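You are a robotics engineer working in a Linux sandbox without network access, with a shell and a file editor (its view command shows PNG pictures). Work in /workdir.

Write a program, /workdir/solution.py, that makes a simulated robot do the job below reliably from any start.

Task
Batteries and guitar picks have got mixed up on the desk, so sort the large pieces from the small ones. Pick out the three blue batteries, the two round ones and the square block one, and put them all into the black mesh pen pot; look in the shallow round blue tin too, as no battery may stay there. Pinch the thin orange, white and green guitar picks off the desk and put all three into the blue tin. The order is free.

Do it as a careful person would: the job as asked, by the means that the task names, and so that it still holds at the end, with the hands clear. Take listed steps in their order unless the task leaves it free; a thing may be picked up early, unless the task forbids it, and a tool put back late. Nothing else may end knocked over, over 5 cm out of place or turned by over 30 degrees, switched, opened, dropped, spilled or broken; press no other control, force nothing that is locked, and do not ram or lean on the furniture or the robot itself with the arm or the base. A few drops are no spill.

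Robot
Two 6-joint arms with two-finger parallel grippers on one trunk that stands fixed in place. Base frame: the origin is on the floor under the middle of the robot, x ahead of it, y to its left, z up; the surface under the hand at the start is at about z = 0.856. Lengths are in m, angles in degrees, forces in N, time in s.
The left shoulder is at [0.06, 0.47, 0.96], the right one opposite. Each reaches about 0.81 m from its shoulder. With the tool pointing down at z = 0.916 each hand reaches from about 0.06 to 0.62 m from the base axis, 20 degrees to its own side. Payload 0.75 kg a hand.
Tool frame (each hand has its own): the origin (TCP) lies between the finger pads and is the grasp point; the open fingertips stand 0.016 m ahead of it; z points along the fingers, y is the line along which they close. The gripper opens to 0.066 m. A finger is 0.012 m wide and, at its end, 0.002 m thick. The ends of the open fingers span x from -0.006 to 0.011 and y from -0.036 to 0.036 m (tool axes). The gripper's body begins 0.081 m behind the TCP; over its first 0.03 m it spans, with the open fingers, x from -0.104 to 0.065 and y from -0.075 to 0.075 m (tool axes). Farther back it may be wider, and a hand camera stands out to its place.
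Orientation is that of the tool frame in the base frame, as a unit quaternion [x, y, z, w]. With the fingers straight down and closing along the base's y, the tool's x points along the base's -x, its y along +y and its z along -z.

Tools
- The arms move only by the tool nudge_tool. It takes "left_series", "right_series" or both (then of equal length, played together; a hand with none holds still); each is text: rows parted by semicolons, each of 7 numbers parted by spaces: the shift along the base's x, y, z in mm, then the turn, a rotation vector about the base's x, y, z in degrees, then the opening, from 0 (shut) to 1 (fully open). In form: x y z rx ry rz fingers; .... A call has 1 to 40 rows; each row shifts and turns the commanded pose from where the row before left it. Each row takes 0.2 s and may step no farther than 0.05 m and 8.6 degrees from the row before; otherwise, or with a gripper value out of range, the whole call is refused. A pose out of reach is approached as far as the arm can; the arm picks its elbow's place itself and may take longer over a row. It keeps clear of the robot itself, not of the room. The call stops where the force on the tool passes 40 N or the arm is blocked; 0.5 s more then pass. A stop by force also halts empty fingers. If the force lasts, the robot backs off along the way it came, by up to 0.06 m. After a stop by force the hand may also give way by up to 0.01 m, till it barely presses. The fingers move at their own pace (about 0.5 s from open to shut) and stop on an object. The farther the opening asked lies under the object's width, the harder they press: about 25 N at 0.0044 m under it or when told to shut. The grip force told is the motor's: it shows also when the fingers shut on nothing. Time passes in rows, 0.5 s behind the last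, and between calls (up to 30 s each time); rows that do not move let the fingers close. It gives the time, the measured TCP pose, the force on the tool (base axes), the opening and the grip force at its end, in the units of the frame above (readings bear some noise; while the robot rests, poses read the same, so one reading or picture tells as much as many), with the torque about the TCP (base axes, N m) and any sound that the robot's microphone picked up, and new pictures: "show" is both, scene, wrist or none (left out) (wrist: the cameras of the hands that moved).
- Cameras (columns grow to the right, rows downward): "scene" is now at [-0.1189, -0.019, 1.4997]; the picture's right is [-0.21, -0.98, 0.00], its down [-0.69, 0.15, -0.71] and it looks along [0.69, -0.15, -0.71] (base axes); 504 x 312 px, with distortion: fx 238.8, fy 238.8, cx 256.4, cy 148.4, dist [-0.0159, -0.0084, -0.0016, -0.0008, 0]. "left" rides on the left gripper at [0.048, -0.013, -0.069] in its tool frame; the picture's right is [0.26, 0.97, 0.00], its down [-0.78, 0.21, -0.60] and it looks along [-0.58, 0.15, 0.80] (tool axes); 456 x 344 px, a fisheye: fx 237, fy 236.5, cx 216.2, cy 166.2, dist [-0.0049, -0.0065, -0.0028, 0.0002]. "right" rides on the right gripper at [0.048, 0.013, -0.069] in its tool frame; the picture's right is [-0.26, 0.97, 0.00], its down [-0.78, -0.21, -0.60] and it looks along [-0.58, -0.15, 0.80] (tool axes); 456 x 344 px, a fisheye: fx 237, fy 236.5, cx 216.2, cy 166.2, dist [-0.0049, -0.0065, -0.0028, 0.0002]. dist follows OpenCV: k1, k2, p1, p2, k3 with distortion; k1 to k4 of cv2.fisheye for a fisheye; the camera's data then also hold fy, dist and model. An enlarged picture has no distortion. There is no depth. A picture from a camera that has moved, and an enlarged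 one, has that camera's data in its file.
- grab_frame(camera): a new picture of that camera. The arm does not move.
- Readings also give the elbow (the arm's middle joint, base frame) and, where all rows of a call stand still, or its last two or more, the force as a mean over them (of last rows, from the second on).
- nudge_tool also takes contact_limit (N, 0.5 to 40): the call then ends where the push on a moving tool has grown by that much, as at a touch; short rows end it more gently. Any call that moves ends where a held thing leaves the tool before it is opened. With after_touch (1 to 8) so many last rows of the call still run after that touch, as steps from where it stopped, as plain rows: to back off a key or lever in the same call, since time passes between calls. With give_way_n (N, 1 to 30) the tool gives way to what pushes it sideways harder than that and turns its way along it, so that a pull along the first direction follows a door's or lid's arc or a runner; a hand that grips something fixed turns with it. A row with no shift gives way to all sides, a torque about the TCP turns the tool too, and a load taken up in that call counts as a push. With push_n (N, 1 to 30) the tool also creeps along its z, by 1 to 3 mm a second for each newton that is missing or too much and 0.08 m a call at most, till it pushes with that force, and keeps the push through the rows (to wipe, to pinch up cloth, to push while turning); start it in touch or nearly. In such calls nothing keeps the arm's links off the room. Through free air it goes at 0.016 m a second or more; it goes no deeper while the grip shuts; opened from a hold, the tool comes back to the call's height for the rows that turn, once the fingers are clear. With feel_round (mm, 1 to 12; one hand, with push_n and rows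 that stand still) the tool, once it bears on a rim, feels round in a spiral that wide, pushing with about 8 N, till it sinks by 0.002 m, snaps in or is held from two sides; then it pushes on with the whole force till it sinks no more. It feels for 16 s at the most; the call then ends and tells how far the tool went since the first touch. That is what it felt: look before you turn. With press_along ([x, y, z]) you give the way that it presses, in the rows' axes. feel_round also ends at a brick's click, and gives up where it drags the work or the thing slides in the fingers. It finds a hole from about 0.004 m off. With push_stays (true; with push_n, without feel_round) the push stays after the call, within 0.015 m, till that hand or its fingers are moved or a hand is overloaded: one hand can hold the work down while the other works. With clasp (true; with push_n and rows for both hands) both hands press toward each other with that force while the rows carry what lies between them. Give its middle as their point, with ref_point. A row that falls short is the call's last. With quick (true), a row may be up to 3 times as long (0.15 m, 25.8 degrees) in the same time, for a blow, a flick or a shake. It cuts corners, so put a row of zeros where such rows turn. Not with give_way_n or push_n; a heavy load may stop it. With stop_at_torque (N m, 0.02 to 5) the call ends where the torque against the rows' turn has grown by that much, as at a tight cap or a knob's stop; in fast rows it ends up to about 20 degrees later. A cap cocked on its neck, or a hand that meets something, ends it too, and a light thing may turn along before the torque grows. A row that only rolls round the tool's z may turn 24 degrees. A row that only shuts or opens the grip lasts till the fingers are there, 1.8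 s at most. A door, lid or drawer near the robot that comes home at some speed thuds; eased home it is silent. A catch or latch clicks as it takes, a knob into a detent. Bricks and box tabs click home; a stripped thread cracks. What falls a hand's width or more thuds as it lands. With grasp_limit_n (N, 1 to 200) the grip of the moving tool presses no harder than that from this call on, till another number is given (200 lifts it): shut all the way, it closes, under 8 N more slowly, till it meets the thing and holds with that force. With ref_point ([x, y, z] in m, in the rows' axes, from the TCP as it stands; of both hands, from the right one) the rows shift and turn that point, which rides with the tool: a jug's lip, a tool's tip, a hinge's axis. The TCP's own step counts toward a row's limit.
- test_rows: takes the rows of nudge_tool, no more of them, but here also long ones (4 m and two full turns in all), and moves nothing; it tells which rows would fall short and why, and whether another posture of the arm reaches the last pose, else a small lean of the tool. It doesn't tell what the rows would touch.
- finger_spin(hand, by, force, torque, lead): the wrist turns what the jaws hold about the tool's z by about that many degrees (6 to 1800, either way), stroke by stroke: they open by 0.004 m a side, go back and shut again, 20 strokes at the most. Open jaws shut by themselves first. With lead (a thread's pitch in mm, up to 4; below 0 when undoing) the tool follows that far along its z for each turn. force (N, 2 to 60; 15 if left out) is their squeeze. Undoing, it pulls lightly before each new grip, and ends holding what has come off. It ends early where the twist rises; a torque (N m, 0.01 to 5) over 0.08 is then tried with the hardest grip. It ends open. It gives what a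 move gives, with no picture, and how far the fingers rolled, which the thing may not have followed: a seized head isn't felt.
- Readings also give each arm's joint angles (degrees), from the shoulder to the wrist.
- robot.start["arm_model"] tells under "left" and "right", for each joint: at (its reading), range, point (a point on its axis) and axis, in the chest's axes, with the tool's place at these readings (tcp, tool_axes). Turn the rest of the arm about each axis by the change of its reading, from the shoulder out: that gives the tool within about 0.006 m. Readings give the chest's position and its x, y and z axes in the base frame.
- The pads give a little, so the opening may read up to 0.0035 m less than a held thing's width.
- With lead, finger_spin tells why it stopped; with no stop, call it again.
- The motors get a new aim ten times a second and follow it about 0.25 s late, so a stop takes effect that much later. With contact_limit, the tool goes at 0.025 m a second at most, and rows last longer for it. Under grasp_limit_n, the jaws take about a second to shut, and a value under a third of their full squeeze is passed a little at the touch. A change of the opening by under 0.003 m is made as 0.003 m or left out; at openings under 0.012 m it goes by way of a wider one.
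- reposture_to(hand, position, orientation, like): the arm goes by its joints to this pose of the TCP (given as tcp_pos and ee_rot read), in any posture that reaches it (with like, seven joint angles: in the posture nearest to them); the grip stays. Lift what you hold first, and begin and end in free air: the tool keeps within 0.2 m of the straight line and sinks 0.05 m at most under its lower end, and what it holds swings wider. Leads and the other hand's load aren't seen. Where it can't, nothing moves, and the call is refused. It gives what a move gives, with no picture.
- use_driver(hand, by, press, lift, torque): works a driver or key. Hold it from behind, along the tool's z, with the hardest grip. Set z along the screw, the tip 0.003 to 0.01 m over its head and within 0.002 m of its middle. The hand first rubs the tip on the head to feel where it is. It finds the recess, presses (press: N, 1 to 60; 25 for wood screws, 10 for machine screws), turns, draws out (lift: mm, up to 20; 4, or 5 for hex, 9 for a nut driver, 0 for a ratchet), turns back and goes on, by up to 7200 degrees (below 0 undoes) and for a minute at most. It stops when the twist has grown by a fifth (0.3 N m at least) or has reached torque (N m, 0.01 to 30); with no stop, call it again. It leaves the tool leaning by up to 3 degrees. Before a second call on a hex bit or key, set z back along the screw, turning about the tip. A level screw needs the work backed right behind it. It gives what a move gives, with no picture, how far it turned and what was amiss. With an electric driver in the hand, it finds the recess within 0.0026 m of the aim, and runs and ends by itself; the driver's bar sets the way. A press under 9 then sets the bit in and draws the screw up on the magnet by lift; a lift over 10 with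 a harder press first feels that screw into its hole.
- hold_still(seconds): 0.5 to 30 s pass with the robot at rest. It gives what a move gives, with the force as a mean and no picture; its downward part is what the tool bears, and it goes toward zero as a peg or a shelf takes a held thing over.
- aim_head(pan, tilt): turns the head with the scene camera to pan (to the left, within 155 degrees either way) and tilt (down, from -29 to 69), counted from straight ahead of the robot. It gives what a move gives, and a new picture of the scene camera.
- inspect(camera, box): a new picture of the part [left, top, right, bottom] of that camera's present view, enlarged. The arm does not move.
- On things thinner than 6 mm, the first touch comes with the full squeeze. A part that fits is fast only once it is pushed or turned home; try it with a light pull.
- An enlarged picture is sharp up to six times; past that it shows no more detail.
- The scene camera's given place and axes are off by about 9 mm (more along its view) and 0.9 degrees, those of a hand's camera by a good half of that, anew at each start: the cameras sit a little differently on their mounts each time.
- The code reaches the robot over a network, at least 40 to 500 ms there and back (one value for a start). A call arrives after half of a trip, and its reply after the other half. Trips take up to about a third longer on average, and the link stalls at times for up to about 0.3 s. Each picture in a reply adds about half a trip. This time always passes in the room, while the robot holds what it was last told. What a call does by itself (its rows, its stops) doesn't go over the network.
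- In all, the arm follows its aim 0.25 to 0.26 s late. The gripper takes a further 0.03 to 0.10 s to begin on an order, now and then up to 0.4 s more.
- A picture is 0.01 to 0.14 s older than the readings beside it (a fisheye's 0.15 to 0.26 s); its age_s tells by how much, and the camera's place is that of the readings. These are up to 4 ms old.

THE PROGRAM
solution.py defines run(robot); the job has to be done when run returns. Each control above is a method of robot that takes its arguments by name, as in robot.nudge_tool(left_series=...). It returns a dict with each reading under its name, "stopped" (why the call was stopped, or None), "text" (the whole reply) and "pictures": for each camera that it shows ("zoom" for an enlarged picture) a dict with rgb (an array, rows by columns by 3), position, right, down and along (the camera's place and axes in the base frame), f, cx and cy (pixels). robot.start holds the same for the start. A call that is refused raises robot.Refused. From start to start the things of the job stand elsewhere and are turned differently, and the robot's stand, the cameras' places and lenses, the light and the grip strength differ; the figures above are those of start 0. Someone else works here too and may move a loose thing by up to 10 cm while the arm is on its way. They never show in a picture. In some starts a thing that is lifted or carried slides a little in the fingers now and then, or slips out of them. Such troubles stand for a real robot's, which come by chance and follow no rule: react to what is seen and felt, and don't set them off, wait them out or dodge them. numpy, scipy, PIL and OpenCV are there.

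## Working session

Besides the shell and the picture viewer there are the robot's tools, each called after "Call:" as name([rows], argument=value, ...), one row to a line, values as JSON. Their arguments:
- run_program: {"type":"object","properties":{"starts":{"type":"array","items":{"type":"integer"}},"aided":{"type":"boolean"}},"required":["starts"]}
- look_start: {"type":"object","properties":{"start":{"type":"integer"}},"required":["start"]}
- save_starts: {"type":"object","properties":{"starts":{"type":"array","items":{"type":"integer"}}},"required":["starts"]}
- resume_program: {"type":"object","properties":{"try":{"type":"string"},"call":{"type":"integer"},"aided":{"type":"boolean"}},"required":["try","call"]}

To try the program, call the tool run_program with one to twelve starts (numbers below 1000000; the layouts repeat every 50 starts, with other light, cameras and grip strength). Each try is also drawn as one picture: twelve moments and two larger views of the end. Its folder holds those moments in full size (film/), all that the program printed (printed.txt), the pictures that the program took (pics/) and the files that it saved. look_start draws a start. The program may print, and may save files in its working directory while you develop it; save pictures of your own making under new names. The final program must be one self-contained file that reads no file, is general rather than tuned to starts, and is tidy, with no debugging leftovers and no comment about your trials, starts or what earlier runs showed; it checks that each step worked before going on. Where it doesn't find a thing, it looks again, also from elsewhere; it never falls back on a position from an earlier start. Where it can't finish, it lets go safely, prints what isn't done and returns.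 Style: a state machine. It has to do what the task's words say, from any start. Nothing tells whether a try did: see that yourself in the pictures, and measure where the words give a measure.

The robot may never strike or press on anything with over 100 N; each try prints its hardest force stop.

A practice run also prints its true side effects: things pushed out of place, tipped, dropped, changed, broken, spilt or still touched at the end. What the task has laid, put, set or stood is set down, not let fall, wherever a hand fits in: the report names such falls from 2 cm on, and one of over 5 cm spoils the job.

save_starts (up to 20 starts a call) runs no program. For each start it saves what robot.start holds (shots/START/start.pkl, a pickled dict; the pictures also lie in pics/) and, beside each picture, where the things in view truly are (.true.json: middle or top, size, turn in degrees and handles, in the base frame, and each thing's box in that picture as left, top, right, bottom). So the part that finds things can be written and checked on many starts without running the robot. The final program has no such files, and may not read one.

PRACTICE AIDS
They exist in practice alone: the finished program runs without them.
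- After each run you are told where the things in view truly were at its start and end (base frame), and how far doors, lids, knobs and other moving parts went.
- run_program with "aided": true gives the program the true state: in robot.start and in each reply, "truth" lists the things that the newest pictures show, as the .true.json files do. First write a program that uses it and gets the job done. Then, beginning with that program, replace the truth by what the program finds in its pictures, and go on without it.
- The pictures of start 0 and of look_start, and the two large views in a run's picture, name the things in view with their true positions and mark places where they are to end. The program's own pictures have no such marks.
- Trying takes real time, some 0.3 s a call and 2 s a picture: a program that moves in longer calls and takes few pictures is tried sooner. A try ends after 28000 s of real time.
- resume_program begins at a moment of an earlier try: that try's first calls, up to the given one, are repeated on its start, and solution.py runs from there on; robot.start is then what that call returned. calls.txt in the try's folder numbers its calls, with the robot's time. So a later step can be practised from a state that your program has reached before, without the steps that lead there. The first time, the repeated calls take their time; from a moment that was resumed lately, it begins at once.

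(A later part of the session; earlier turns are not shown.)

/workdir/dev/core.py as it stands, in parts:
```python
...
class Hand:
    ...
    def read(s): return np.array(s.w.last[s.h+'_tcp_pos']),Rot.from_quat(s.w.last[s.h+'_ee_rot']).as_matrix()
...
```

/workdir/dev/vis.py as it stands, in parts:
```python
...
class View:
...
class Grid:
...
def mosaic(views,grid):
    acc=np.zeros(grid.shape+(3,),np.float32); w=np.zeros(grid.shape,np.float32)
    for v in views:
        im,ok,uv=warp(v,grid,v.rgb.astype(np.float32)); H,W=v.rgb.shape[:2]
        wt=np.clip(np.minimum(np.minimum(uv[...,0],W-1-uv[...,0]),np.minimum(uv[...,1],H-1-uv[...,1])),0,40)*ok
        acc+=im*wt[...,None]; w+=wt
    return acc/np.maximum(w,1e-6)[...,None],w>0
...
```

```bash
cd /workdir && ls -la . dev runs && cat dev/vis.py
```

```text
.:
total 48
drwxr-xr-x  7 agent agent  4096 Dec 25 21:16 .
drwxr-xr-x 22 root  root   4096 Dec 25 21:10 ..
drwxr-xr-x  2 agent agent  4096 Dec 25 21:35 dev
drwxr-xr-x  2 agent agent  4096 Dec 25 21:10 pics
drwxr-xr-x 14 agent agent  4096 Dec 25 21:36 runs
drwxr-xr-x 32 agent agent  4096 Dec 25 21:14 shots
-rw-r--r--  1 agent agent 18013 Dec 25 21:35 solution.py
drwxr-xr-x  3 agent agent  4096 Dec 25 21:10 start0

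dev:
total 17860
drwxr-xr-x 2 agent agent    4096 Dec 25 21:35 .
drwxr-xr-x 7 agent agent    4096 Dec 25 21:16 ..
-rw-r--r-- 1 agent agent    2428 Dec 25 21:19 base.py
-rw-r--r-- 1 agent agent    7092 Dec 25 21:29 core.py
-rw-r--r-- 1 agent agent    2236 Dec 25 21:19 e1.py
-rw-r--r-- 1 agent agent     507 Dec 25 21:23 e2.py
-rw-r--r-- 1 agent agent    2173 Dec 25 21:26 e3.py
-rw-r--r-- 1 agent agent    1384 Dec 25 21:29 e4.py
-rw-r--r-- 1 agent agent    1912 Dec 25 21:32 e5.py
-rw-r--r-- 1 agent agent    1390 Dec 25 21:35 e6.py
-rw-r--r-- 1 agent agent     596 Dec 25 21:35 kin.py
-rw-r--r-- 1 agent agent   44464 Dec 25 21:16 lay.png
-rw-r--r-- 1 agent agent    1625 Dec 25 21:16 lay.py
-rw-r--r-- 1 agent agent     515 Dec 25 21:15 ls.py
-rw-r--r-- 1 agent agent 3391595 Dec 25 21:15 m1.png
-rw-r--r-- 1 agent agent 2459989 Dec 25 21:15 m2.png
-rw-r--r-- 1 agent agent 2544785 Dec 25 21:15 m3.png
-rw-r--r-- 1 agent agent     408 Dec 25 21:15 mont.py
-rw-r--r-- 1 agent agent 4778467 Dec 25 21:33 t.png
-rw-r--r-- 1 agent agent    1769 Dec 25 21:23 t1.py
-rw-r--r-- 1 agent agent 2528385 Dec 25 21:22 t2.png
-rw-r--r-- 1 agent agent    2474 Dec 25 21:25 t2.py
-rw-r--r-- 1 agent agent 2432368 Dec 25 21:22 t3.png
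-rw-r--r-- 1 agent agent     737 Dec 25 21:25 t3.py
-rw-r--r-- 1 agent agent    1493 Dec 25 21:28 t4.py
-rw-r--r-- 1 agent agent     585 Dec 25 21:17 tile.py
-rw-r--r-- 1 agent agent    8935 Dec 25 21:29 vis.py

runs:
total 56
drwxr-xr-x 14 agent agent 4096 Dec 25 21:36 .
drwxr-xr-x  7 agent agent 4096 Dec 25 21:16 ..
drwxr-xr-x  4 agent agent 4096 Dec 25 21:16 003_start0
drwxr-xr-x  4 agent agent 4096 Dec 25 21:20 004_start0
drwxr-xr-x  4 agent agent 4096 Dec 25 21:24 005_start0
drwxr-xr-x  4 agent agent 4096 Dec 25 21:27 006_start0
drwxr-xr-x  4 agent agent 4096 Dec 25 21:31 007_start0
drwxr-xr-x  4 agent agent 4096 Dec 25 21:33 008_start0
drwxr-xr-x  4 agent agent 4096 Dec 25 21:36 009_start1
drwxr-xr-x  4 agent agent 4096 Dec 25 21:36 009_start2
drwxr-xr-x  4 agent agent 4096 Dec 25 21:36 009_start4
drwxr-xr-x  4 agent agent 4096 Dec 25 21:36 009_start5
drwxr-xr-x  4 agent agent 4096 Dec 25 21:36 009_start6
drwxr-xr-x  4 agent agent 4096 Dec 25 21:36 009_start7
import numpy as np, cv2, math
from scipy.spatial.transform import Rotation as Rot
from scipy.optimize import least_squares
DESK=0.856
def rv(v): return Rot.from_rotvec(v).as_matrix()
class View:
    def __init__(s,pic):
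        s.rgb=pic['rgb']; s.p=np.array(pic['position'],float)
        u,_,vt=np.linalg.svd(np.stack([pic['right'],pic['down'],pic['along']],1)); s.R=u@vt
        s.f=np.array([pic['f'],pic.get('fy',pic['f'])]); s.c=np.array([pic['cx'],pic['cy']])
        s.k=np.array(pic['dist']) if pic.get('model')=='fisheye' else None
    def pix(s,d):
        if s.k is None: return d[...,:2]/np.maximum(d[...,2:],1e-6)*s.f+s.c
        r=np.hypot(d[...,0],d[...,1])+1e-12; t=np.arctan2(r,d[...,2]); t2=t*t
        td=t*(1+t2*(s.k[0]+t2*(s.k[1]+t2*(s.k[2]+t2*s.k[3]))))
        return d[...,:2]*(td/r)[...,None]*s.f+s.c
    def project(s,P): return s.pix((P-s.p)@s.R)
    def bearing(s,uv):
        q=(np.asarray(uv,float)-s.c)/s.f
        if s.k is None:
            d=np.concatenate([q,np.ones(q.shape[:-1]+(1,))],-1); return d/np.linalg.norm(d,axis=-1,keepdims=True)
        td=np.linalg.norm(q,axis=-1)+1e-12; t=td.copy()
        for _ in range(6):
            t2=t*t; t=td/(1+t2*(s.k[0]+t2*(s.k[1]+t2*(s.k[2]+t2*s.k[3]))))
        return np.concatenate([q*(np.sin(t)/td)[...,None],np.cos(t)[...,None]],-1)
    def on_plane(s,uv,z=DESK):
        d=s.bearing(uv)@s.R.T
        return s.p+d*((z-s.p[2])/d[...,2:])
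class Grid:
    def __init__(s,x0,x1,y0,y1,res):
        s.x0,s.y0,s.res=x0,y0,res; s.shape=(int(round((x1-x0)/res)),int(round((y1-y0)/res)))
    def world(s,uv,z=DESK):
        uv=np.asarray(uv,float)
        return np.stack([s.x0+uv[...,1]*s.res,s.y0+uv[...,0]*s.res,np.full(uv.shape[:-1],z)],-1)
    def cell(s,P): return np.stack([(P[...,1]-s.y0)/s.res,(P[...,0]-s.x0)/s.res],-1)
    def points(s,z=DESK):
        v,u=np.mgrid[:s.shape[0],:s.shape[1]]; return s.world(np.stack([u,v],-1),z)
def warp(view,grid,img,mask=None,z=DESK):
    uv=view.project(grid.points(z)).astype(np.float32)
    H,W=img.shape[:2]
    out=cv2.remap(img,uv[...,0],uv[...,1],cv2.INTER_LINEAR,borderMode=cv2.BORDER_REPLICATE)
    ok=(uv[...,0]>1)&(uv[...,0]<W-2)&(uv[...,1]>1)&(uv[...,1]<H-2)
    if mask is not None: ok&=cv2.remap(mask.astype(np.uint8),uv[...,0],uv[...,1],cv2.INTER_NEAREST)>0
    return out,ok,uv
def mosaic(views,grid):
    acc=np.zeros(grid.shape+(3,),np.float32); w=np.zeros(grid.shape,np.float32)
    for v in views:
        im,ok,uv=warp(v,grid,v.rgb.astype(np.float32)); H,W=v.rgb.shape[:2]
        wt=np.clip(np.minimum(np.minimum(uv[...,0],W-1-uv[...,0]),np.minimum(uv[...,1],H-1-uv[...,1])),0,40)*ok
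        acc+=im*wt[...,None]; w+=wt
    return acc/np.maximum(w,1e-6)[...,None],w>0
def grain(gray,ok,s1=0.8,s2=5):
    m=ok.astype(np.float32); g=np.log(gray+20)*m
    def blur(a,s): return cv2.GaussianBlur(a,(0,0),s)/np.maximum(cv2.GaussianBlur(m,(0,0),s),1e-3)
    d=(blur(g,s1)-blur(g,s2))*m
    return (d/np.sqrt(blur(d*d,2*s2)+0.012**2)).astype(np.float32)
TIP=np.array([0.001,0,0.016])
def finger_points(w,sign):
    s=np.linspace(0,0.09,16)
    hx=np.interp(s,[0,.051,.073,.082],[.006,.0205,.029,.026])
    yi=w/2+0.085*s; yo=w/2+np.interp(s,[0,.055,.09],[.0015,.0245,.028])
    return np.concatenate([np.stack([a*hx,sign*y,-s],1) for a in(-1,1) for y in(yi,yo)])+TIP
def clear_mask(view,Rt,pt,w,margin):
    H,W=view.rgb.shape[:2]; m=np.zeros((H,W),np.uint8)
    for sg in(-1,1):
        uv=view.project(finger_points(w,sg)@Rt.T+pt)
        cv2.fillConvexPoly(m,cv2.convexHull(np.round(uv).astype(np.int32)),1)
    m=cv2.dilate(m,cv2.getStructuringElement(cv2.MORPH_ELLIPSE,(2*margin+1,)*2))
    v,u=np.mgrid[:H,:W]
    return (m==0)&(np.hypot(u-view.c[0],v-view.c[1])<230)
def match(view,mask,G,gmap,okmap,search,half=16,stride=14,reach=0.30,nmax=120,minscore=0.35):
    """pairs (pixel in the view, place on the map)"""
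    c=G.cell(view.p+np.array([view.R[0,2],view.R[1,2],0])*0.05); n=int(reach/G.res)
    u0,v0=max(0,int(c[0])-n),max(0,int(c[1])-n); u1,v1=min(G.shape[1],int(c[0])+n),min(G.shape[0],int(c[1])+n)
    L=Grid(G.x0+v0*G.res,G.x0+v1*G.res,G.y0+u0*G.res,G.y0+u1*G.res,G.res)
    gray=view.rgb.astype(np.float32).mean(2)
    im,ok,uv=warp(view,L,cv2.GaussianBlur(gray,(0,0),0.6),mask)
    P=L.points(); d=P-view.p; dist=np.linalg.norm(d,axis=2)
    coarse=dist**2/(view.p[2]-DESK)/view.f[0]
    ok&=coarse<0.0035
    g=grain(im,ok)
    full=cv2.erode((ok&okmap[v0:v1,u0:u1]).astype(np.uint8),np.ones((2*half+1,)*2,np.uint8),borderValue=0)
    vs,us=np.nonzero(full[::stride,::stride]); vs*=stride; us*=stride
    if len(vs)>nmax:
        k=np.linspace(0,len(vs)-1,nmax).astype(int); vs,us=vs[k],us[k]
    A=[];B=[];S=[]
    for v,u in zip(vs,us):
        t=g[v-half:v+half+1,u-half:u+half+1]
        a,b=max(0,v+v0-half-search),max(0,u+u0-half-search)
        r=cv2.matchTemplate(gmap[a:v+v0+half+search+1,b:u+u0+half+search+1],t,cv2.TM_CCOEFF_NORMED)
        _,sc,_,(j,i)=cv2.minMaxLoc(r)
        if sc<minscore or not(0<i<r.shape[0]-1 and 0<j<r.shape[1]-1): continue
        di=(r[i-1,j]-r[i+1,j])/(2*(r[i-1,j]-2*sc+r[i+1,j])-1e-9); dj=(r[i,j-1]-r[i,j+1])/(2*(r[i,j-1]-2*sc+r[i,j+1])-1e-9)
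        A.append(uv[v,u]); B.append([b+j+dj+half,a+i+di+half]); S.append(sc)
    return np.array(A).reshape(-1,2),G.world(np.array(B).reshape(-1,2)),np.array(S),len(vs)
def fit_pose(view,uv,P,tol,prior=None):
    b=view.bearing(uv); R0,p0=view.R,view.p
    def res(x):
        d=b@(rv(x[:3])@R0).T; p=p0+x[3:]
        e=(p+d*((DESK-p[2])/np.minimum(d[:,2:],-0.05))-P)[:,:2]/tol
        return np.concatenate([e.ravel(),x[:3]/0.1,x[3:]/0.03])
    r=least_squares(res,np.zeros(6),loss='cauchy',x_scale=[1,1,1,.1,.1,.1])
    view.R=rv(r.x[:3])@R0; view.p=p0+r.x[3:]
    return np.linalg.norm(r.fun[:-6].reshape(-1,2),axis=1)*tol
def locate(view,mask,G,gmap,okmap,search=45,verbose=False):
    uv,P,S,n=match(view,mask,G,gmap,okmap,search,half=18)
    if len(uv)<6: return None
    Q=view.on_plane(uv)
    H,inl=cv2.findHomography(Q[:,:2]*1000,P[:,:2]*1000,cv2.RANSAC,3.0,maxIters=3000)
    if H is None: return None
    inl=inl.ravel()>0
    if verbose: print('   first',n,len(uv),inl.sum(),np.median(S).round(2),end=' ')
    fit_pose(view,uv[inl],P[inl],0.004)
    for sr in(8,4):
        uv,P,S,n=match(view,mask,G,gmap,okmap,sr,half=12,stride=10,nmax=250,minscore=0.45)
        if len(uv)<8: return None
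        e=fit_pose(view,uv,P,0.001)
        if verbose: print('|',n,len(uv),(e<0.0015).sum(),np.median(S).round(2),'%.2f'%(np.median(e)*1000),end=' ')
    k=e<0.002
    return uv[k],P[k]
def tip_outline(w,sg):
    """points and tangents of a fingertip's outline, tip frame (origin: middle of the tips' ends)"""
    B=np.array([0.005,sg*(w/2+0.00145),0.0]); A=np.array([0.005,sg*w/2,0.0]); C=np.array([-0.0049,sg*(w/2-0.0001),-0.00045])
    chain=[B+0.016*np.array([0.23,sg*0.39,-1]),B,A,C,C+0.016*np.array([-0.34,sg*0.1,-1])]
    P=[];T=[]
    for a,b,n in zip(chain,chain[1:],(14,2,12,12)):
        t=(np.arange(n)+0.5)/n; P.append(a+t[:,None]*(b-a)); T.append(np.tile((b-a)/np.linalg.norm(b-a),(n,1)))
    return np.concatenate(P),np.concatenate(T)
def fit_tips(view,w,verbose=False):
    """view.p, view.R hold the camera's pose in the tip frame; they are corrected"""
    L=np.log(cv2.GaussianBlur(view.rgb.astype(np.float32).mean(2),(0,0),0.7)+15)
    k=view.f[0]/237
    def edges(sg):
        P,T=tip_outline(w,sg); uv=view.project(P); t=view.project(P+1e-4*T)-uv; t/=np.linalg.norm(t,axis=1,keepdims=True)
        n=np.stack([t[:,1],-t[:,0]],1)
        if ((uv-uv.mean(0))*n).sum()<0: n=-n
        return P,uv,n
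    def solve(f):
        R0,p0=view.R,view.p
        def res(x):
            view.R=rv([x[3],0,x[4]])@R0; view.p=p0+x[:3]
            return np.concatenate([f(),x[3:]/0.002])
        r=least_squares(res,np.zeros(5),loss='soft_l1',x_scale=0.01); res(r.x); return r.fun[:-2]
    for reach in(int(34*k),int(6*k)):
        Ps=[];U=[]
        for sg in(-1,1):
            P,uv,n=edges(sg); N=2*reach+1; sc=0
            for a,b in zip(uv,n):
                o=cv2.getRectSubPix(L,(N,N),tuple(a+1.5*k*b)); i=cv2.getRectSubPix(L,(N,N),tuple(a-1.5*k*b))
                sc=sc+np.tanh((o-i)/0.7)
            j=np.array(cv2.minMaxLoc(sc)[3])-reach
            Ps.append(P[14:16].mean(0)); U.append(uv[14:16].mean(0)+j)
        solve(lambda:(view.project(np.array(Ps))-np.array(U)).ravel()*0.2)
    Gr=view.rgb.astype(np.float32).mean(2)
    for _ in range(2):
        P,uv,n=[np.concatenate(a) for a in zip(edges(-1),edges(1))]
        t=np.arange(-12,13)*0.25*k**0.5
        q=(uv[:,None]+t[None,:,None]*n[:,None]).astype(np.float32)
        g=np.maximum(np.diff(cv2.remap(Gr,q[...,0],q[...,1],cv2.INTER_LINEAR),axis=1),0)**2
        off=(g*(t[1:]+t[:-1])/2).sum(1)/(g.sum(1)+1e-6); good=np.sqrt(g).sum(1)>25
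        if good.sum()<40: return None
        e=solve(lambda:((view.project(P)-uv)*n).sum(1)[good]*3-off[good]*3)/3
    return good.mean(),np.sqrt(np.mean(e**2))/k
```

```bash
cd /workdir && cat dev/kin.py dev/core.py dev/e6.py
```

```text
L1,L2,L3=0.3059,0.300,0.200
WR=np.array([[0,0,1.],[0,1,0],[-1,0,0]])
def fk(sh,q):
    Rz=rv([0,0,q[0]]); F=Rz@rv([0,q[2]-q[1],0]); R=F@Rot.from_euler('XYX',q[3:]).as_matrix()@WR
    return sh+Rz@[L1*math.cos(q[1]),0,L1*math.sin(q[1])]+L2*F[:,0]+L3*R[:,2],R
def ik(sh,p,R):
    w=p-L3*R[:,2]-sh; r=math.hypot(w[0],w[1]); d=min(np.linalg.norm(w),L1+L2-1e-4)
    az=math.atan2(w[1],w[0]); a=math.atan2(w[2],r)+math.acos((L1**2+d*d-L2**2)/(2*L1*d)); b=math.acos((d*d-L1**2-L2**2)/(2*L1*L2))
    F=rv([0,0,az])@rv([0,b-a,0])
    return np.array([az,a,b,*Rot.from_matrix(F.T@R@WR.T).as_euler('XYX')])
import pickle
np.set_printoptions(precision=1,suppress=True,linewidth=200)
SH={'left':np.array([0.06,0.47,0.96]),'right':np.array([0.06,-0.47,0.96])}
DOWN=np.array([[-1.,0,0],[0,1,0],[0,0,-1]])
UP=np.array([0,0,1.])
def tool_rot(yaw,lean=0.0,lean_az=None):
    R=rv([0,0,math.radians(yaw)])@DOWN
    az=math.radians(yaw if lean_az is None else lean_az)
    return rv(math.radians(lean)*np.array([math.sin(az),-math.cos(az),0]))@R
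def rvec(R): return Rot.from_matrix(R).as_rotvec()
LOG=[]
class World:
    def __init__(s,robot):
        s.robot=robot; s.last=robot.start; s.tilt=np.eye(3)
        s.hands={h:Hand(s,h) for h in('left','right')}
        s.G=Grid(0.26,0.76,-0.47,0.47,0.001)
    def call(s,name,tag='',**kw):
        r=getattr(s.robot,name)(**kw)
        if 'left_tcp_pos' in r: s.last=r
        d={k:v for k,v in s.last.items() if k not in('pictures','truth')}; d['pictures']=r['pictures']; d['truth']=r.get('truth'); d['tag']=tag; LOG.append(d)
        if r.get('truth'): s.truth=r['truth']
        return r
    def scene_zoom(s,P,size,tag=''):
        u,v=s.scene.project(np.array(P,float)); w=max(84,size*s.scene.f[0]/np.linalg.norm(P-s.scene.p)); h=w*0.62
        z=View(s.call('inspect',tag,camera='scene',box=[float(a) for a in(u-w/2,v-h/2,u+w/2,v+h/2)])['pictures']['zoom']); z.R=s.tilt@z.R; return z
    def survey(s):
        s.scene=View(s.call('aim_head','head',pan=0,tilt=45)['pictures']['scene'])
        uv=s.scene.project(np.array([[x,y,DESK] for x in (0.28,0.72) for y in (-0.42,0.36)])); lo,hi=uv.min(0),uv.max(0)
        W=(hi[0]-lo[0])/3+14; H=W*0.62
        s.tiles=[View(s.call('inspect','survey',camera='scene',box=[float(a) for a in(u,v,u+W,v+H)])['pictures']['zoom']) for v in np.linspace(lo[1],hi[1]-H,2) for u in np.linspace(lo[0],hi[0]-W,3)]
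        s.build()
    def build(s):
        s.M,s.ok=mosaic(s.tiles,s.G); s.g=grain(s.M.mean(2),s.ok)
    def level(s,W):
        c=s.tiles[0].p
        def res(x):
            E=[]
            for i,(v,uv,P) in enumerate(W):
                d=(P-c)@rv([x[0],x[1],0]).T; Q=c+d*((DESK-c[2])/d[:,2:])
                y=x[2+6*i:8+6*i]; b=v.bearing(uv)@(rv(y[:3])@v.R).T; p=v.p+y[3:]
                E.append(((p+b*((DESK-p[2])/b[:,2:]))-Q)[:,:2].ravel()*1000)
            return np.concatenate(E)
        r=least_squares(res,np.zeros(2+6*len(W)),loss='cauchy',f_scale=0.5,x_scale='jac'); T=rv([r.x[0],r.x[1],0]); print('scene tilt',np.degrees(r.x[:2]).round(2).tolist())
        for v in s.tiles+[s.scene]: v.R=T@v.R
        s.tilt=T@s.tilt; s.build()
class Hand:
    def __init__(s,w,h):
        s.w=w; s.h=h; s.g=1.0; s.dR=np.eye(3); s.dp=np.zeros(3); s.cp,s.cR=s.read(); s.fixed=False
        v=View(w.last['pictures'][h]); s.camR=s.cR.T@v.R; s.camp=s.cR.T@(v.p-s.cp)-TIP
    def read(s): return np.array(s.w.last[s.h+'_tcp_pos']),Rot.from_quat(s.w.last[s.h+'_ee_rot']).as_matrix()
    @property
    def width(s): return s.w.last[s.h+'_gripper_width']
    @property
    def force(s): return np.array(s.w.last.get(s.h+'_mean force',s.w.last[s.h+'_force']))
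    def pose(s):
        p,R=s.read(); return p+R@TIP+s.dp,s.dR@R
    def send(s,dp,dr,g=None,step=0.03,hold=2,tag='',**kw):
        if g is not None: s.g=g
        dp=np.array(dp,float); dr=np.array(dr,float)
        n=max(1,int(math.ceil(max(np.linalg.norm(dp)/step,np.linalg.norm(dr)/math.radians(7)))))
        row=' '.join('%.3f'%v for v in list(dp*1000/n)+list(np.degrees(dr)/n)+[s.g])
        r=s.w.call('nudge_tool',tag,**{s.h+'_series':';'.join([row]*n+['0 0 0 0 0 0 %.3f'%s.g]*hold)},**kw)
        s.cp=s.cp+dp; s.cR=rv(dr)@s.cR
        if r['stopped'] or 'push_n' in kw: s.cp,s.cR=s.read()
        p,R=s.pose()
        print('  %-8s t=%.1f %s tip=%s z=%s lag=%s F=%s w=%.1f gf=%.1f %s'%(tag,r['time'],s.h,(p-[0,0,DESK])*1000,np.degrees(np.arcsin(R[2,:2])),(s.read()[0]-s.cp)*1000,s.force,s.width*1000,r[s.h+'_gripper_force'],r['stopped'] or ''),[l for l in r['text'].split('\n') if 'sound' in l or 'hear' in l] or '')
        return r
    def travel(s,p,R,**kw):
        Rc=s.dR.T@R
        return s.send(np.array(p)-s.dp-Rc@TIP-s.cp,rvec(Rc@s.cR.T),**kw)
    def step(s,p,R,**kw):
        p0,R0=s.pose()
        return s.send(np.array(p)-R@TIP-(p0-R0@TIP),rvec(R@R0.T),**kw)
    def view(s,pic):
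        v=View(pic); p,R=s.pose(); v.R=R@s.camR; v.p=p+R@s.camp; return v
    def fix(s,r=None):
        r=r or s.w.call('grab_frame','fix',camera=s.h)
        v=s.view(r['pictures'][s.h]); p,R=s.pose()
        m=clear_mask(v,R,p-R@TIP,s.width,12)
        res=locate(v,m,s.w.G,s.w.g,s.w.ok,45)
        if res is None: print('  no fix'); return None
        R=v.R@s.camR.T; p=v.p-R@s.camp; pr,Rr=s.read(); s.dR=R@Rr.T; s.dp=p-pr-Rr@TIP
        print('  fix n=%d tip=%s slope=%s yaw=%.1f dp=%s dR=%s'%(len(res[0]),(p-[0,0,DESK])*1000,np.degrees(np.arcsin(R[2,:2])),np.degrees(np.arctan2(-R[0,1],R[1,1])),s.dp*1000,np.degrees(rvec(s.dR))))
        s.v=v; return (v,)+res
    def calibrate(s):
        v=View(s.w.robot.start['pictures'][s.h]); v.R,v.p=s.camR,s.camp; u,w=v.project(np.array([0,0,-0.003]))
        z=View(s.w.call('inspect','tips',camera=s.h,box=[float(a) for a in(u-120,w-120,u+120,w+120)])['pictures']['zoom']); z.R,z.p=s.camR,s.camp
        q=fit_tips(z,s.width); print('tips',s.h,q,(z.p-s.camp)*1000,np.degrees(rvec(z.R@s.camR.T)).round(2).tolist()); s.camR,s.camp=z.R,z.p
def setup(robot,hands=('left','right')):
    w=World(robot)
    for h,sg in(('left',1),('right',-1)): w.hands[h].travel([0.35,0.47*sg,1.12],DOWN,hold=0)
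    w.survey(); W=[]
    for h in hands:
        H=w.hands[h]; sg=1 if h=='left' else -1
        r=H.travel([0.38,0.17*sg,0.98],tool_rot(-20*sg),show='wrist'); H.calibrate(); W.append(H.fix(r))
    w.level(W)
    for h in hands: w.hands[h].fix()
    return w
PICK_R=np.array([11.6,12.0,12.7,13.1,13.3,12.8,11.9,11.0,10.6,11.0,12.1,14.7,17.5,13.9,11.2,9.8,9.3,9.4,10.4,12.3,15.0,15.3,13.8,12.3])/1000
def pick_outline(ang,flip):
    a=np.radians(np.arange(-180,180,15))*(-1 if not flip else 1)+ang
    return np.stack([np.cos(a),np.sin(a)],1)*PICK_R[:,None]
def find_pick(v,c,colour,rad=0.06):
    L=Grid(c[0]-rad,c[0]+rad,c[1]-rad,c[1]+rad,0.0004); I,ok,_=warp(v,L,v.rgb,z=DESK+0.001); hsv=cv2.cvtColor(I,cv2.COLOR_RGB2HSV)
    m={'green':(hsv[...,0]>50)&(hsv[...,0]<85)&(hsv[...,1]>120),'orange':(hsv[...,0]>8)&(hsv[...,0]<26)&(hsv[...,1]>160)&(hsv[...,2]>150),'white':(I.min(2)>200)&(hsv[...,1]<18)}[colour]&ok
    m=cv2.morphologyEx(m.astype(np.uint8),cv2.MORPH_OPEN,np.ones((5,5),np.uint8))
    n,l,st,ce=cv2.connectedComponentsWithStats(m)
    if n<2: return None
    k=1+st[1:,4].argmax(); c=L.world(ce[k]); best=[]
    for flip in(0,1):
        for a in np.radians(np.arange(0,360,3)):
            t=np.zeros_like(m); cv2.fillConvexPoly(t,np.round(L.cell(c[:2]+pick_outline(a,flip))*16).astype(np.int32),1,shift=4)
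            best.append(((t&(l==k)).sum()/(t|(l==k)).sum(),a,flip))
    b=max(best); print('pick',colour,c*1000,'iou %.2f ang %.0f flip %d'%(b[0],np.degrees(b[1]),b[2])); return c,b[1],b[2]
def pinch_axes(a,flip): return [np.degrees(a)+d*(-1 if not flip else 1) for d in(65,122,0)]
def run(robot):
    try: exp(robot)
    finally: pickle.dump(LOG,open('log.pkl','wb'))
def jmove(H,q1,tag,hold=2,**kw):
    sh=SH[H.h]; q0=ik(sh,H.cp,H.cR); n=int(np.ceil(max(np.abs(q1-q0)/np.radians([3,3,5,5,5,7])))); rows=[]
    for t in np.linspace(0,1,n+1)[1:]:
        p,R=fk(sh,q0+(q1-q0)*t); rows.append(' '.join('%.3f'%v for v in [*(p-H.cp)*1000,*np.degrees(rvec(R@H.cR.T)),H.g])); H.cp,H.cR=p,R
    r=H.w.call('nudge_tool',tag,**{H.h+'_series':';'.join(rows+['0 0 0 0 0 0 %.3f'%H.g]*hold)},**kw)
    q=ik(sh,*H.read())
    print('J',H.h[0],tag,'q',np.degrees(q1),'dq',np.degrees(q1-q0),'lag',np.degrees(q-q1).round(2).tolist(),r['stopped'] or '')
    return r
def exp(robot):
    w=World(robot)
    for h,H in w.hands.items(): print(h,np.degrees(ik(SH[h],*H.read())),robot.start[h+'_joint angles'],fk(SH[h],ik(SH[h],*H.read()))[0]*1000)
    w=setup(robot)
    T=w.truth
    for h,sg in(('left',1),('right',-1)):
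        w.hands[h].travel([0.33,0.45*sg,1.05],DOWN,hold=0)
    for h,sg in(('left',1),('right',-1)):
        H=w.hands[h]; sh=SH[h]
        for p,yaw,lean in(([0.36,0.2*sg,1.05],-30*sg,5),([0.50,0.04*sg,1.06],-44*sg,46)):
            q=ik(sh,np.array(p),tool_rot(yaw,lean)); r=jmove(H,q,'go',show='wrist'); H.fix(r)
            for s in(1,-1,1,-1): q=q+s*np.radians([3*sg,5,5,5,5,5]); jmove(H,q,'%+d'%s)
        jmove(H,ik(sh,np.array([0.33,0.45*sg,1.1]),DOWN),'park')
```

```bash
cd /workdir && cat dev/e4.py dev/e5.py dev/tile.py; ls runs/009_start1 runs/009_start1/pics; cat shots/0/*.true.json 2>/dev/null | head -50; ls shots/0 shots/0/pics
```

```text
def run(robot):
    try: exp(robot)
    finally: pickle.dump(LOG,open('log.pkl','wb'))
def exp(robot):
    w=setup(robot,('right',)); H=w.hands['right']
    c=np.array([0.42,-0.23,DESK])
    for k,(axis,lean,press) in enumerate([(0,0,0.002),(0,0,0.006),(1,0,0.004),(0,25,0.004)]):
        print('=== trial',k,axis,lean,press)
        H.fix(H.travel(c+[0,0,0.08],tool_rot(30),g=1,show='wrist'))
        f=find_pick(H.v,c,'green')
        if f is None: break
        c,a,flip=f; yaw=(pinch_axes(a,flip)[axis]-90-30+90)%180-90+30; R=tool_rot(yaw,lean)
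        H.travel(c+[0,0,0.07],R,g=0.6)
        H.fix(H.travel(c+[0,0,0.035],R,step=0.01,show='wrist'))
        off=R[:,0]*0.005*np.sign(lean)
        H.fix(H.step(c+[0,0,0.018]-off,R,step=0.005,show='wrist'))
        H.fix(H.step(c+[0,0,0.007]-off,R,step=0.004,show='wrist'))
        H.fix(H.step(c+[0,0,-press]-off,R,step=0.003,show='wrist',tag='touch'))
        w.scene_zoom(c,0.1,'touch')
        H.fix(H.send([0,0,0],[0,0,0],g=0,hold=3,show='wrist',tag='close'))
        w.call('inspect','close',camera='right',box=[160,80,280,200])
        H.fix(H.send([0,0,0.05],[0,0,0],step=0.008,show='wrist',tag='lift'))
        w.call('inspect','lift',camera='right',box=[160,80,280,200])
        H.send([0,0,-0.045],[0,0,0],step=0.008,tag='down')
        H.send([0,0,0],[0,0,0],g=0.6,tag='open')
        H.send([0,0,0.05],[0,0,0],tag='up')
def run(robot):
    try: exp(robot)
    finally: pickle.dump(LOG,open('log.pkl','wb'))
def blue_bar(v,c,z):
    L=Grid(c[0]-0.05,c[0]+0.05,c[1]-0.05,c[1]+0.05,0.0005); I,ok,_=warp(v,L,v.rgb,z=z); hsv=cv2.cvtColor(I,cv2.COLOR_RGB2HSV)
    m=((hsv[...,0]>104)&(hsv[...,0]<125)&(hsv[...,1]>110)&ok).astype(np.uint8); m=cv2.morphologyEx(m,cv2.MORPH_CLOSE,np.ones((9,9),np.uint8))
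    n,l,st,ce=cv2.connectedComponentsWithStats(m); k=1+st[1:,4].argmax(); return L.world(ce[k],z)
def exp(robot):
    w=setup(robot,('right',)); H=w.hands['right']
    off=np.array([-0.0065,0.004,0])
    pot=np.array([0.545,0,0.954])+[-0.0085,0.007,0]
    for c,yaw,lean,zc,depth in(([0.591,-0.163],68,22,0.863,0.0),([0.43,0.0],90,12,0.867,0.025)):
        c=np.array(c+[zc])+off; az=np.degrees(np.arctan2(c[1]+0.47,c[0]-0.06)); R=tool_rot(yaw,lean,az)
        H.travel(H.pose()[0]*[1,1,0]+[0,0,1.0],H.pose()[1])
        H.travel(c+[0,0,0.11],R,g=0.5)
        H.fix(H.travel(c+[0,0,0.05],R,step=0.01,show='wrist'))
        c=blue_bar(H.v,c,zc); print('battery',c*1000)
        H.fix(H.step(c+[0,0,0.02],R,step=0.005,show='wrist'))
        H.fix(H.step(c+[0,0,-0.004],R,step=0.005,show='wrist'))
        H.send([0,0,0],[0,0,0],g=0,hold=3,show='wrist',tag='close')
        H.send([0,0,0.16],[0,0,0],step=0.015,tag='lift')
        R=tool_rot(44,36)
        H.fix(H.travel(pot+[-0.02,-0.02,0.06],R,show='wrist',tag='over'))
        H.fix(H.travel(pot+[0.002,0.002,0.03],R,step=0.008,show='wrist',tag='over'))
        w.scene_zoom(pot,0.15,'over')
        H.fix(H.step(pot+[0.008,0.008,-depth],R,step=0.005,show='wrist',tag='in'))
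        w.scene_zoom(pot,0.15,'in')
        H.send([0,0,0],[0,0,0],g=0.3,hold=3,show='wrist',tag='open')
        H.send([-0.02,-0.02,0.07],[0,0,0],step=0.01,tag='out',show='wrist')
        w.scene_zoom(pot-[0,0,0.05],0.15,'out')
        print([t for t in w.truth if 'batt' in t['name'] or 'pot' in t['name']])
import sys,numpy as np,cv2,os,glob
out=sys.argv[1]; n=int(sys.argv[2]); sc=float(sys.argv[3]); fs=sys.argv[4:]
ims=[cv2.imread(f) for f in fs]
H=max(i.shape[0] for i in ims); W=max(i.shape[1] for i in ims)
T=[]
for f,i in zip(fs,ims):
    t=np.zeros((H,W,3),np.uint8); t[:i.shape[0],:i.shape[1]]=i
    t=cv2.resize(t,None,fx=sc,fy=sc,interpolation=cv2.INTER_CUBIC if sc>1 else cv2.INTER_AREA)
    cv2.putText(t,os.path.basename(f)[:-4],(3,14),0,0.5,(0,0,255),1); T.append(t)
while len(T)%n: T.append(T[0]*0)
cv2.imwrite(out,np.vstack([np.hstack(T[i:i+n]) for i in range(0,len(T),n)]))
runs/009_start1:
calls.txt
film
film.png
log.pkl
pics
printed.txt
solution.py

runs/009_start1/pics:
000_left.json
000_left.png
000_right.json
000_right.png
000_scene.json
000_scene.png
003_scene.json
003_scene.png
004_zoom.json
004_zoom.png
005_zoom.json
005_zoom.png
006_zoom.json
006_zoom.png
007_zoom.json
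007_zoom.png
008_zoom.json
008_zoom.png
009_zoom.json
009_zoom.png
010_left.json
010_left.png
011_zoom.json
011_zoom.png
012_right.json
012_right.png
014_zoom.json
014_zoom.png
015_left.json
015_left.png
016_right.json
016_right.png
020_left.json
020_left.png
026_left.json
026_left.png
034_right.json
034_right.png
041_right.json
041_right.png
shots/0:
pics
start.pkl

shots/0/pics:
000_left.json
000_left.png
000_left.true.json
000_right.json
000_right.png
000_right.true.json
000_scene.json
000_scene.png
000_scene.true.json
```

View /workdir/start0/pics/000_scene.png

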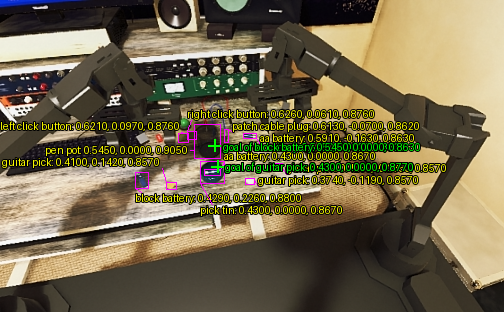

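```bash
cd /workdir && cat shots/0/pics/000_scene.true.json | python -c "
import json,sys
for t in json.load(sys.stdin)['things'] if False else json.load(open('shots/0/pics/000_scene.true.json')): print(t)
" 2>&1 | head -20
cat > dev/m1.py <<'E'
import sys,pickle; exec(open('dev/vis.py').read())
ims=[]
for s in (1,2,4,5,6,7):
    L=pickle.load(open(f'runs/009_start{s}/log.pkl','rb'))
    T=[View(r['pictures']['zoom']) for r in L if r['tag']=='survey']
    M,ok=mosaic(T,Grid(0.26,0.76,-0.47,0.47,0.001))
    ims.append(M[::-1,::-1,::-1].astype(np.uint8))
cv2.imwrite('dev/t.png',np.vstack([np.hstack(ims[i:i+2]) for i in (0,2,4)]))
E
python dev/m1.py
```

```text
time_s
things
```

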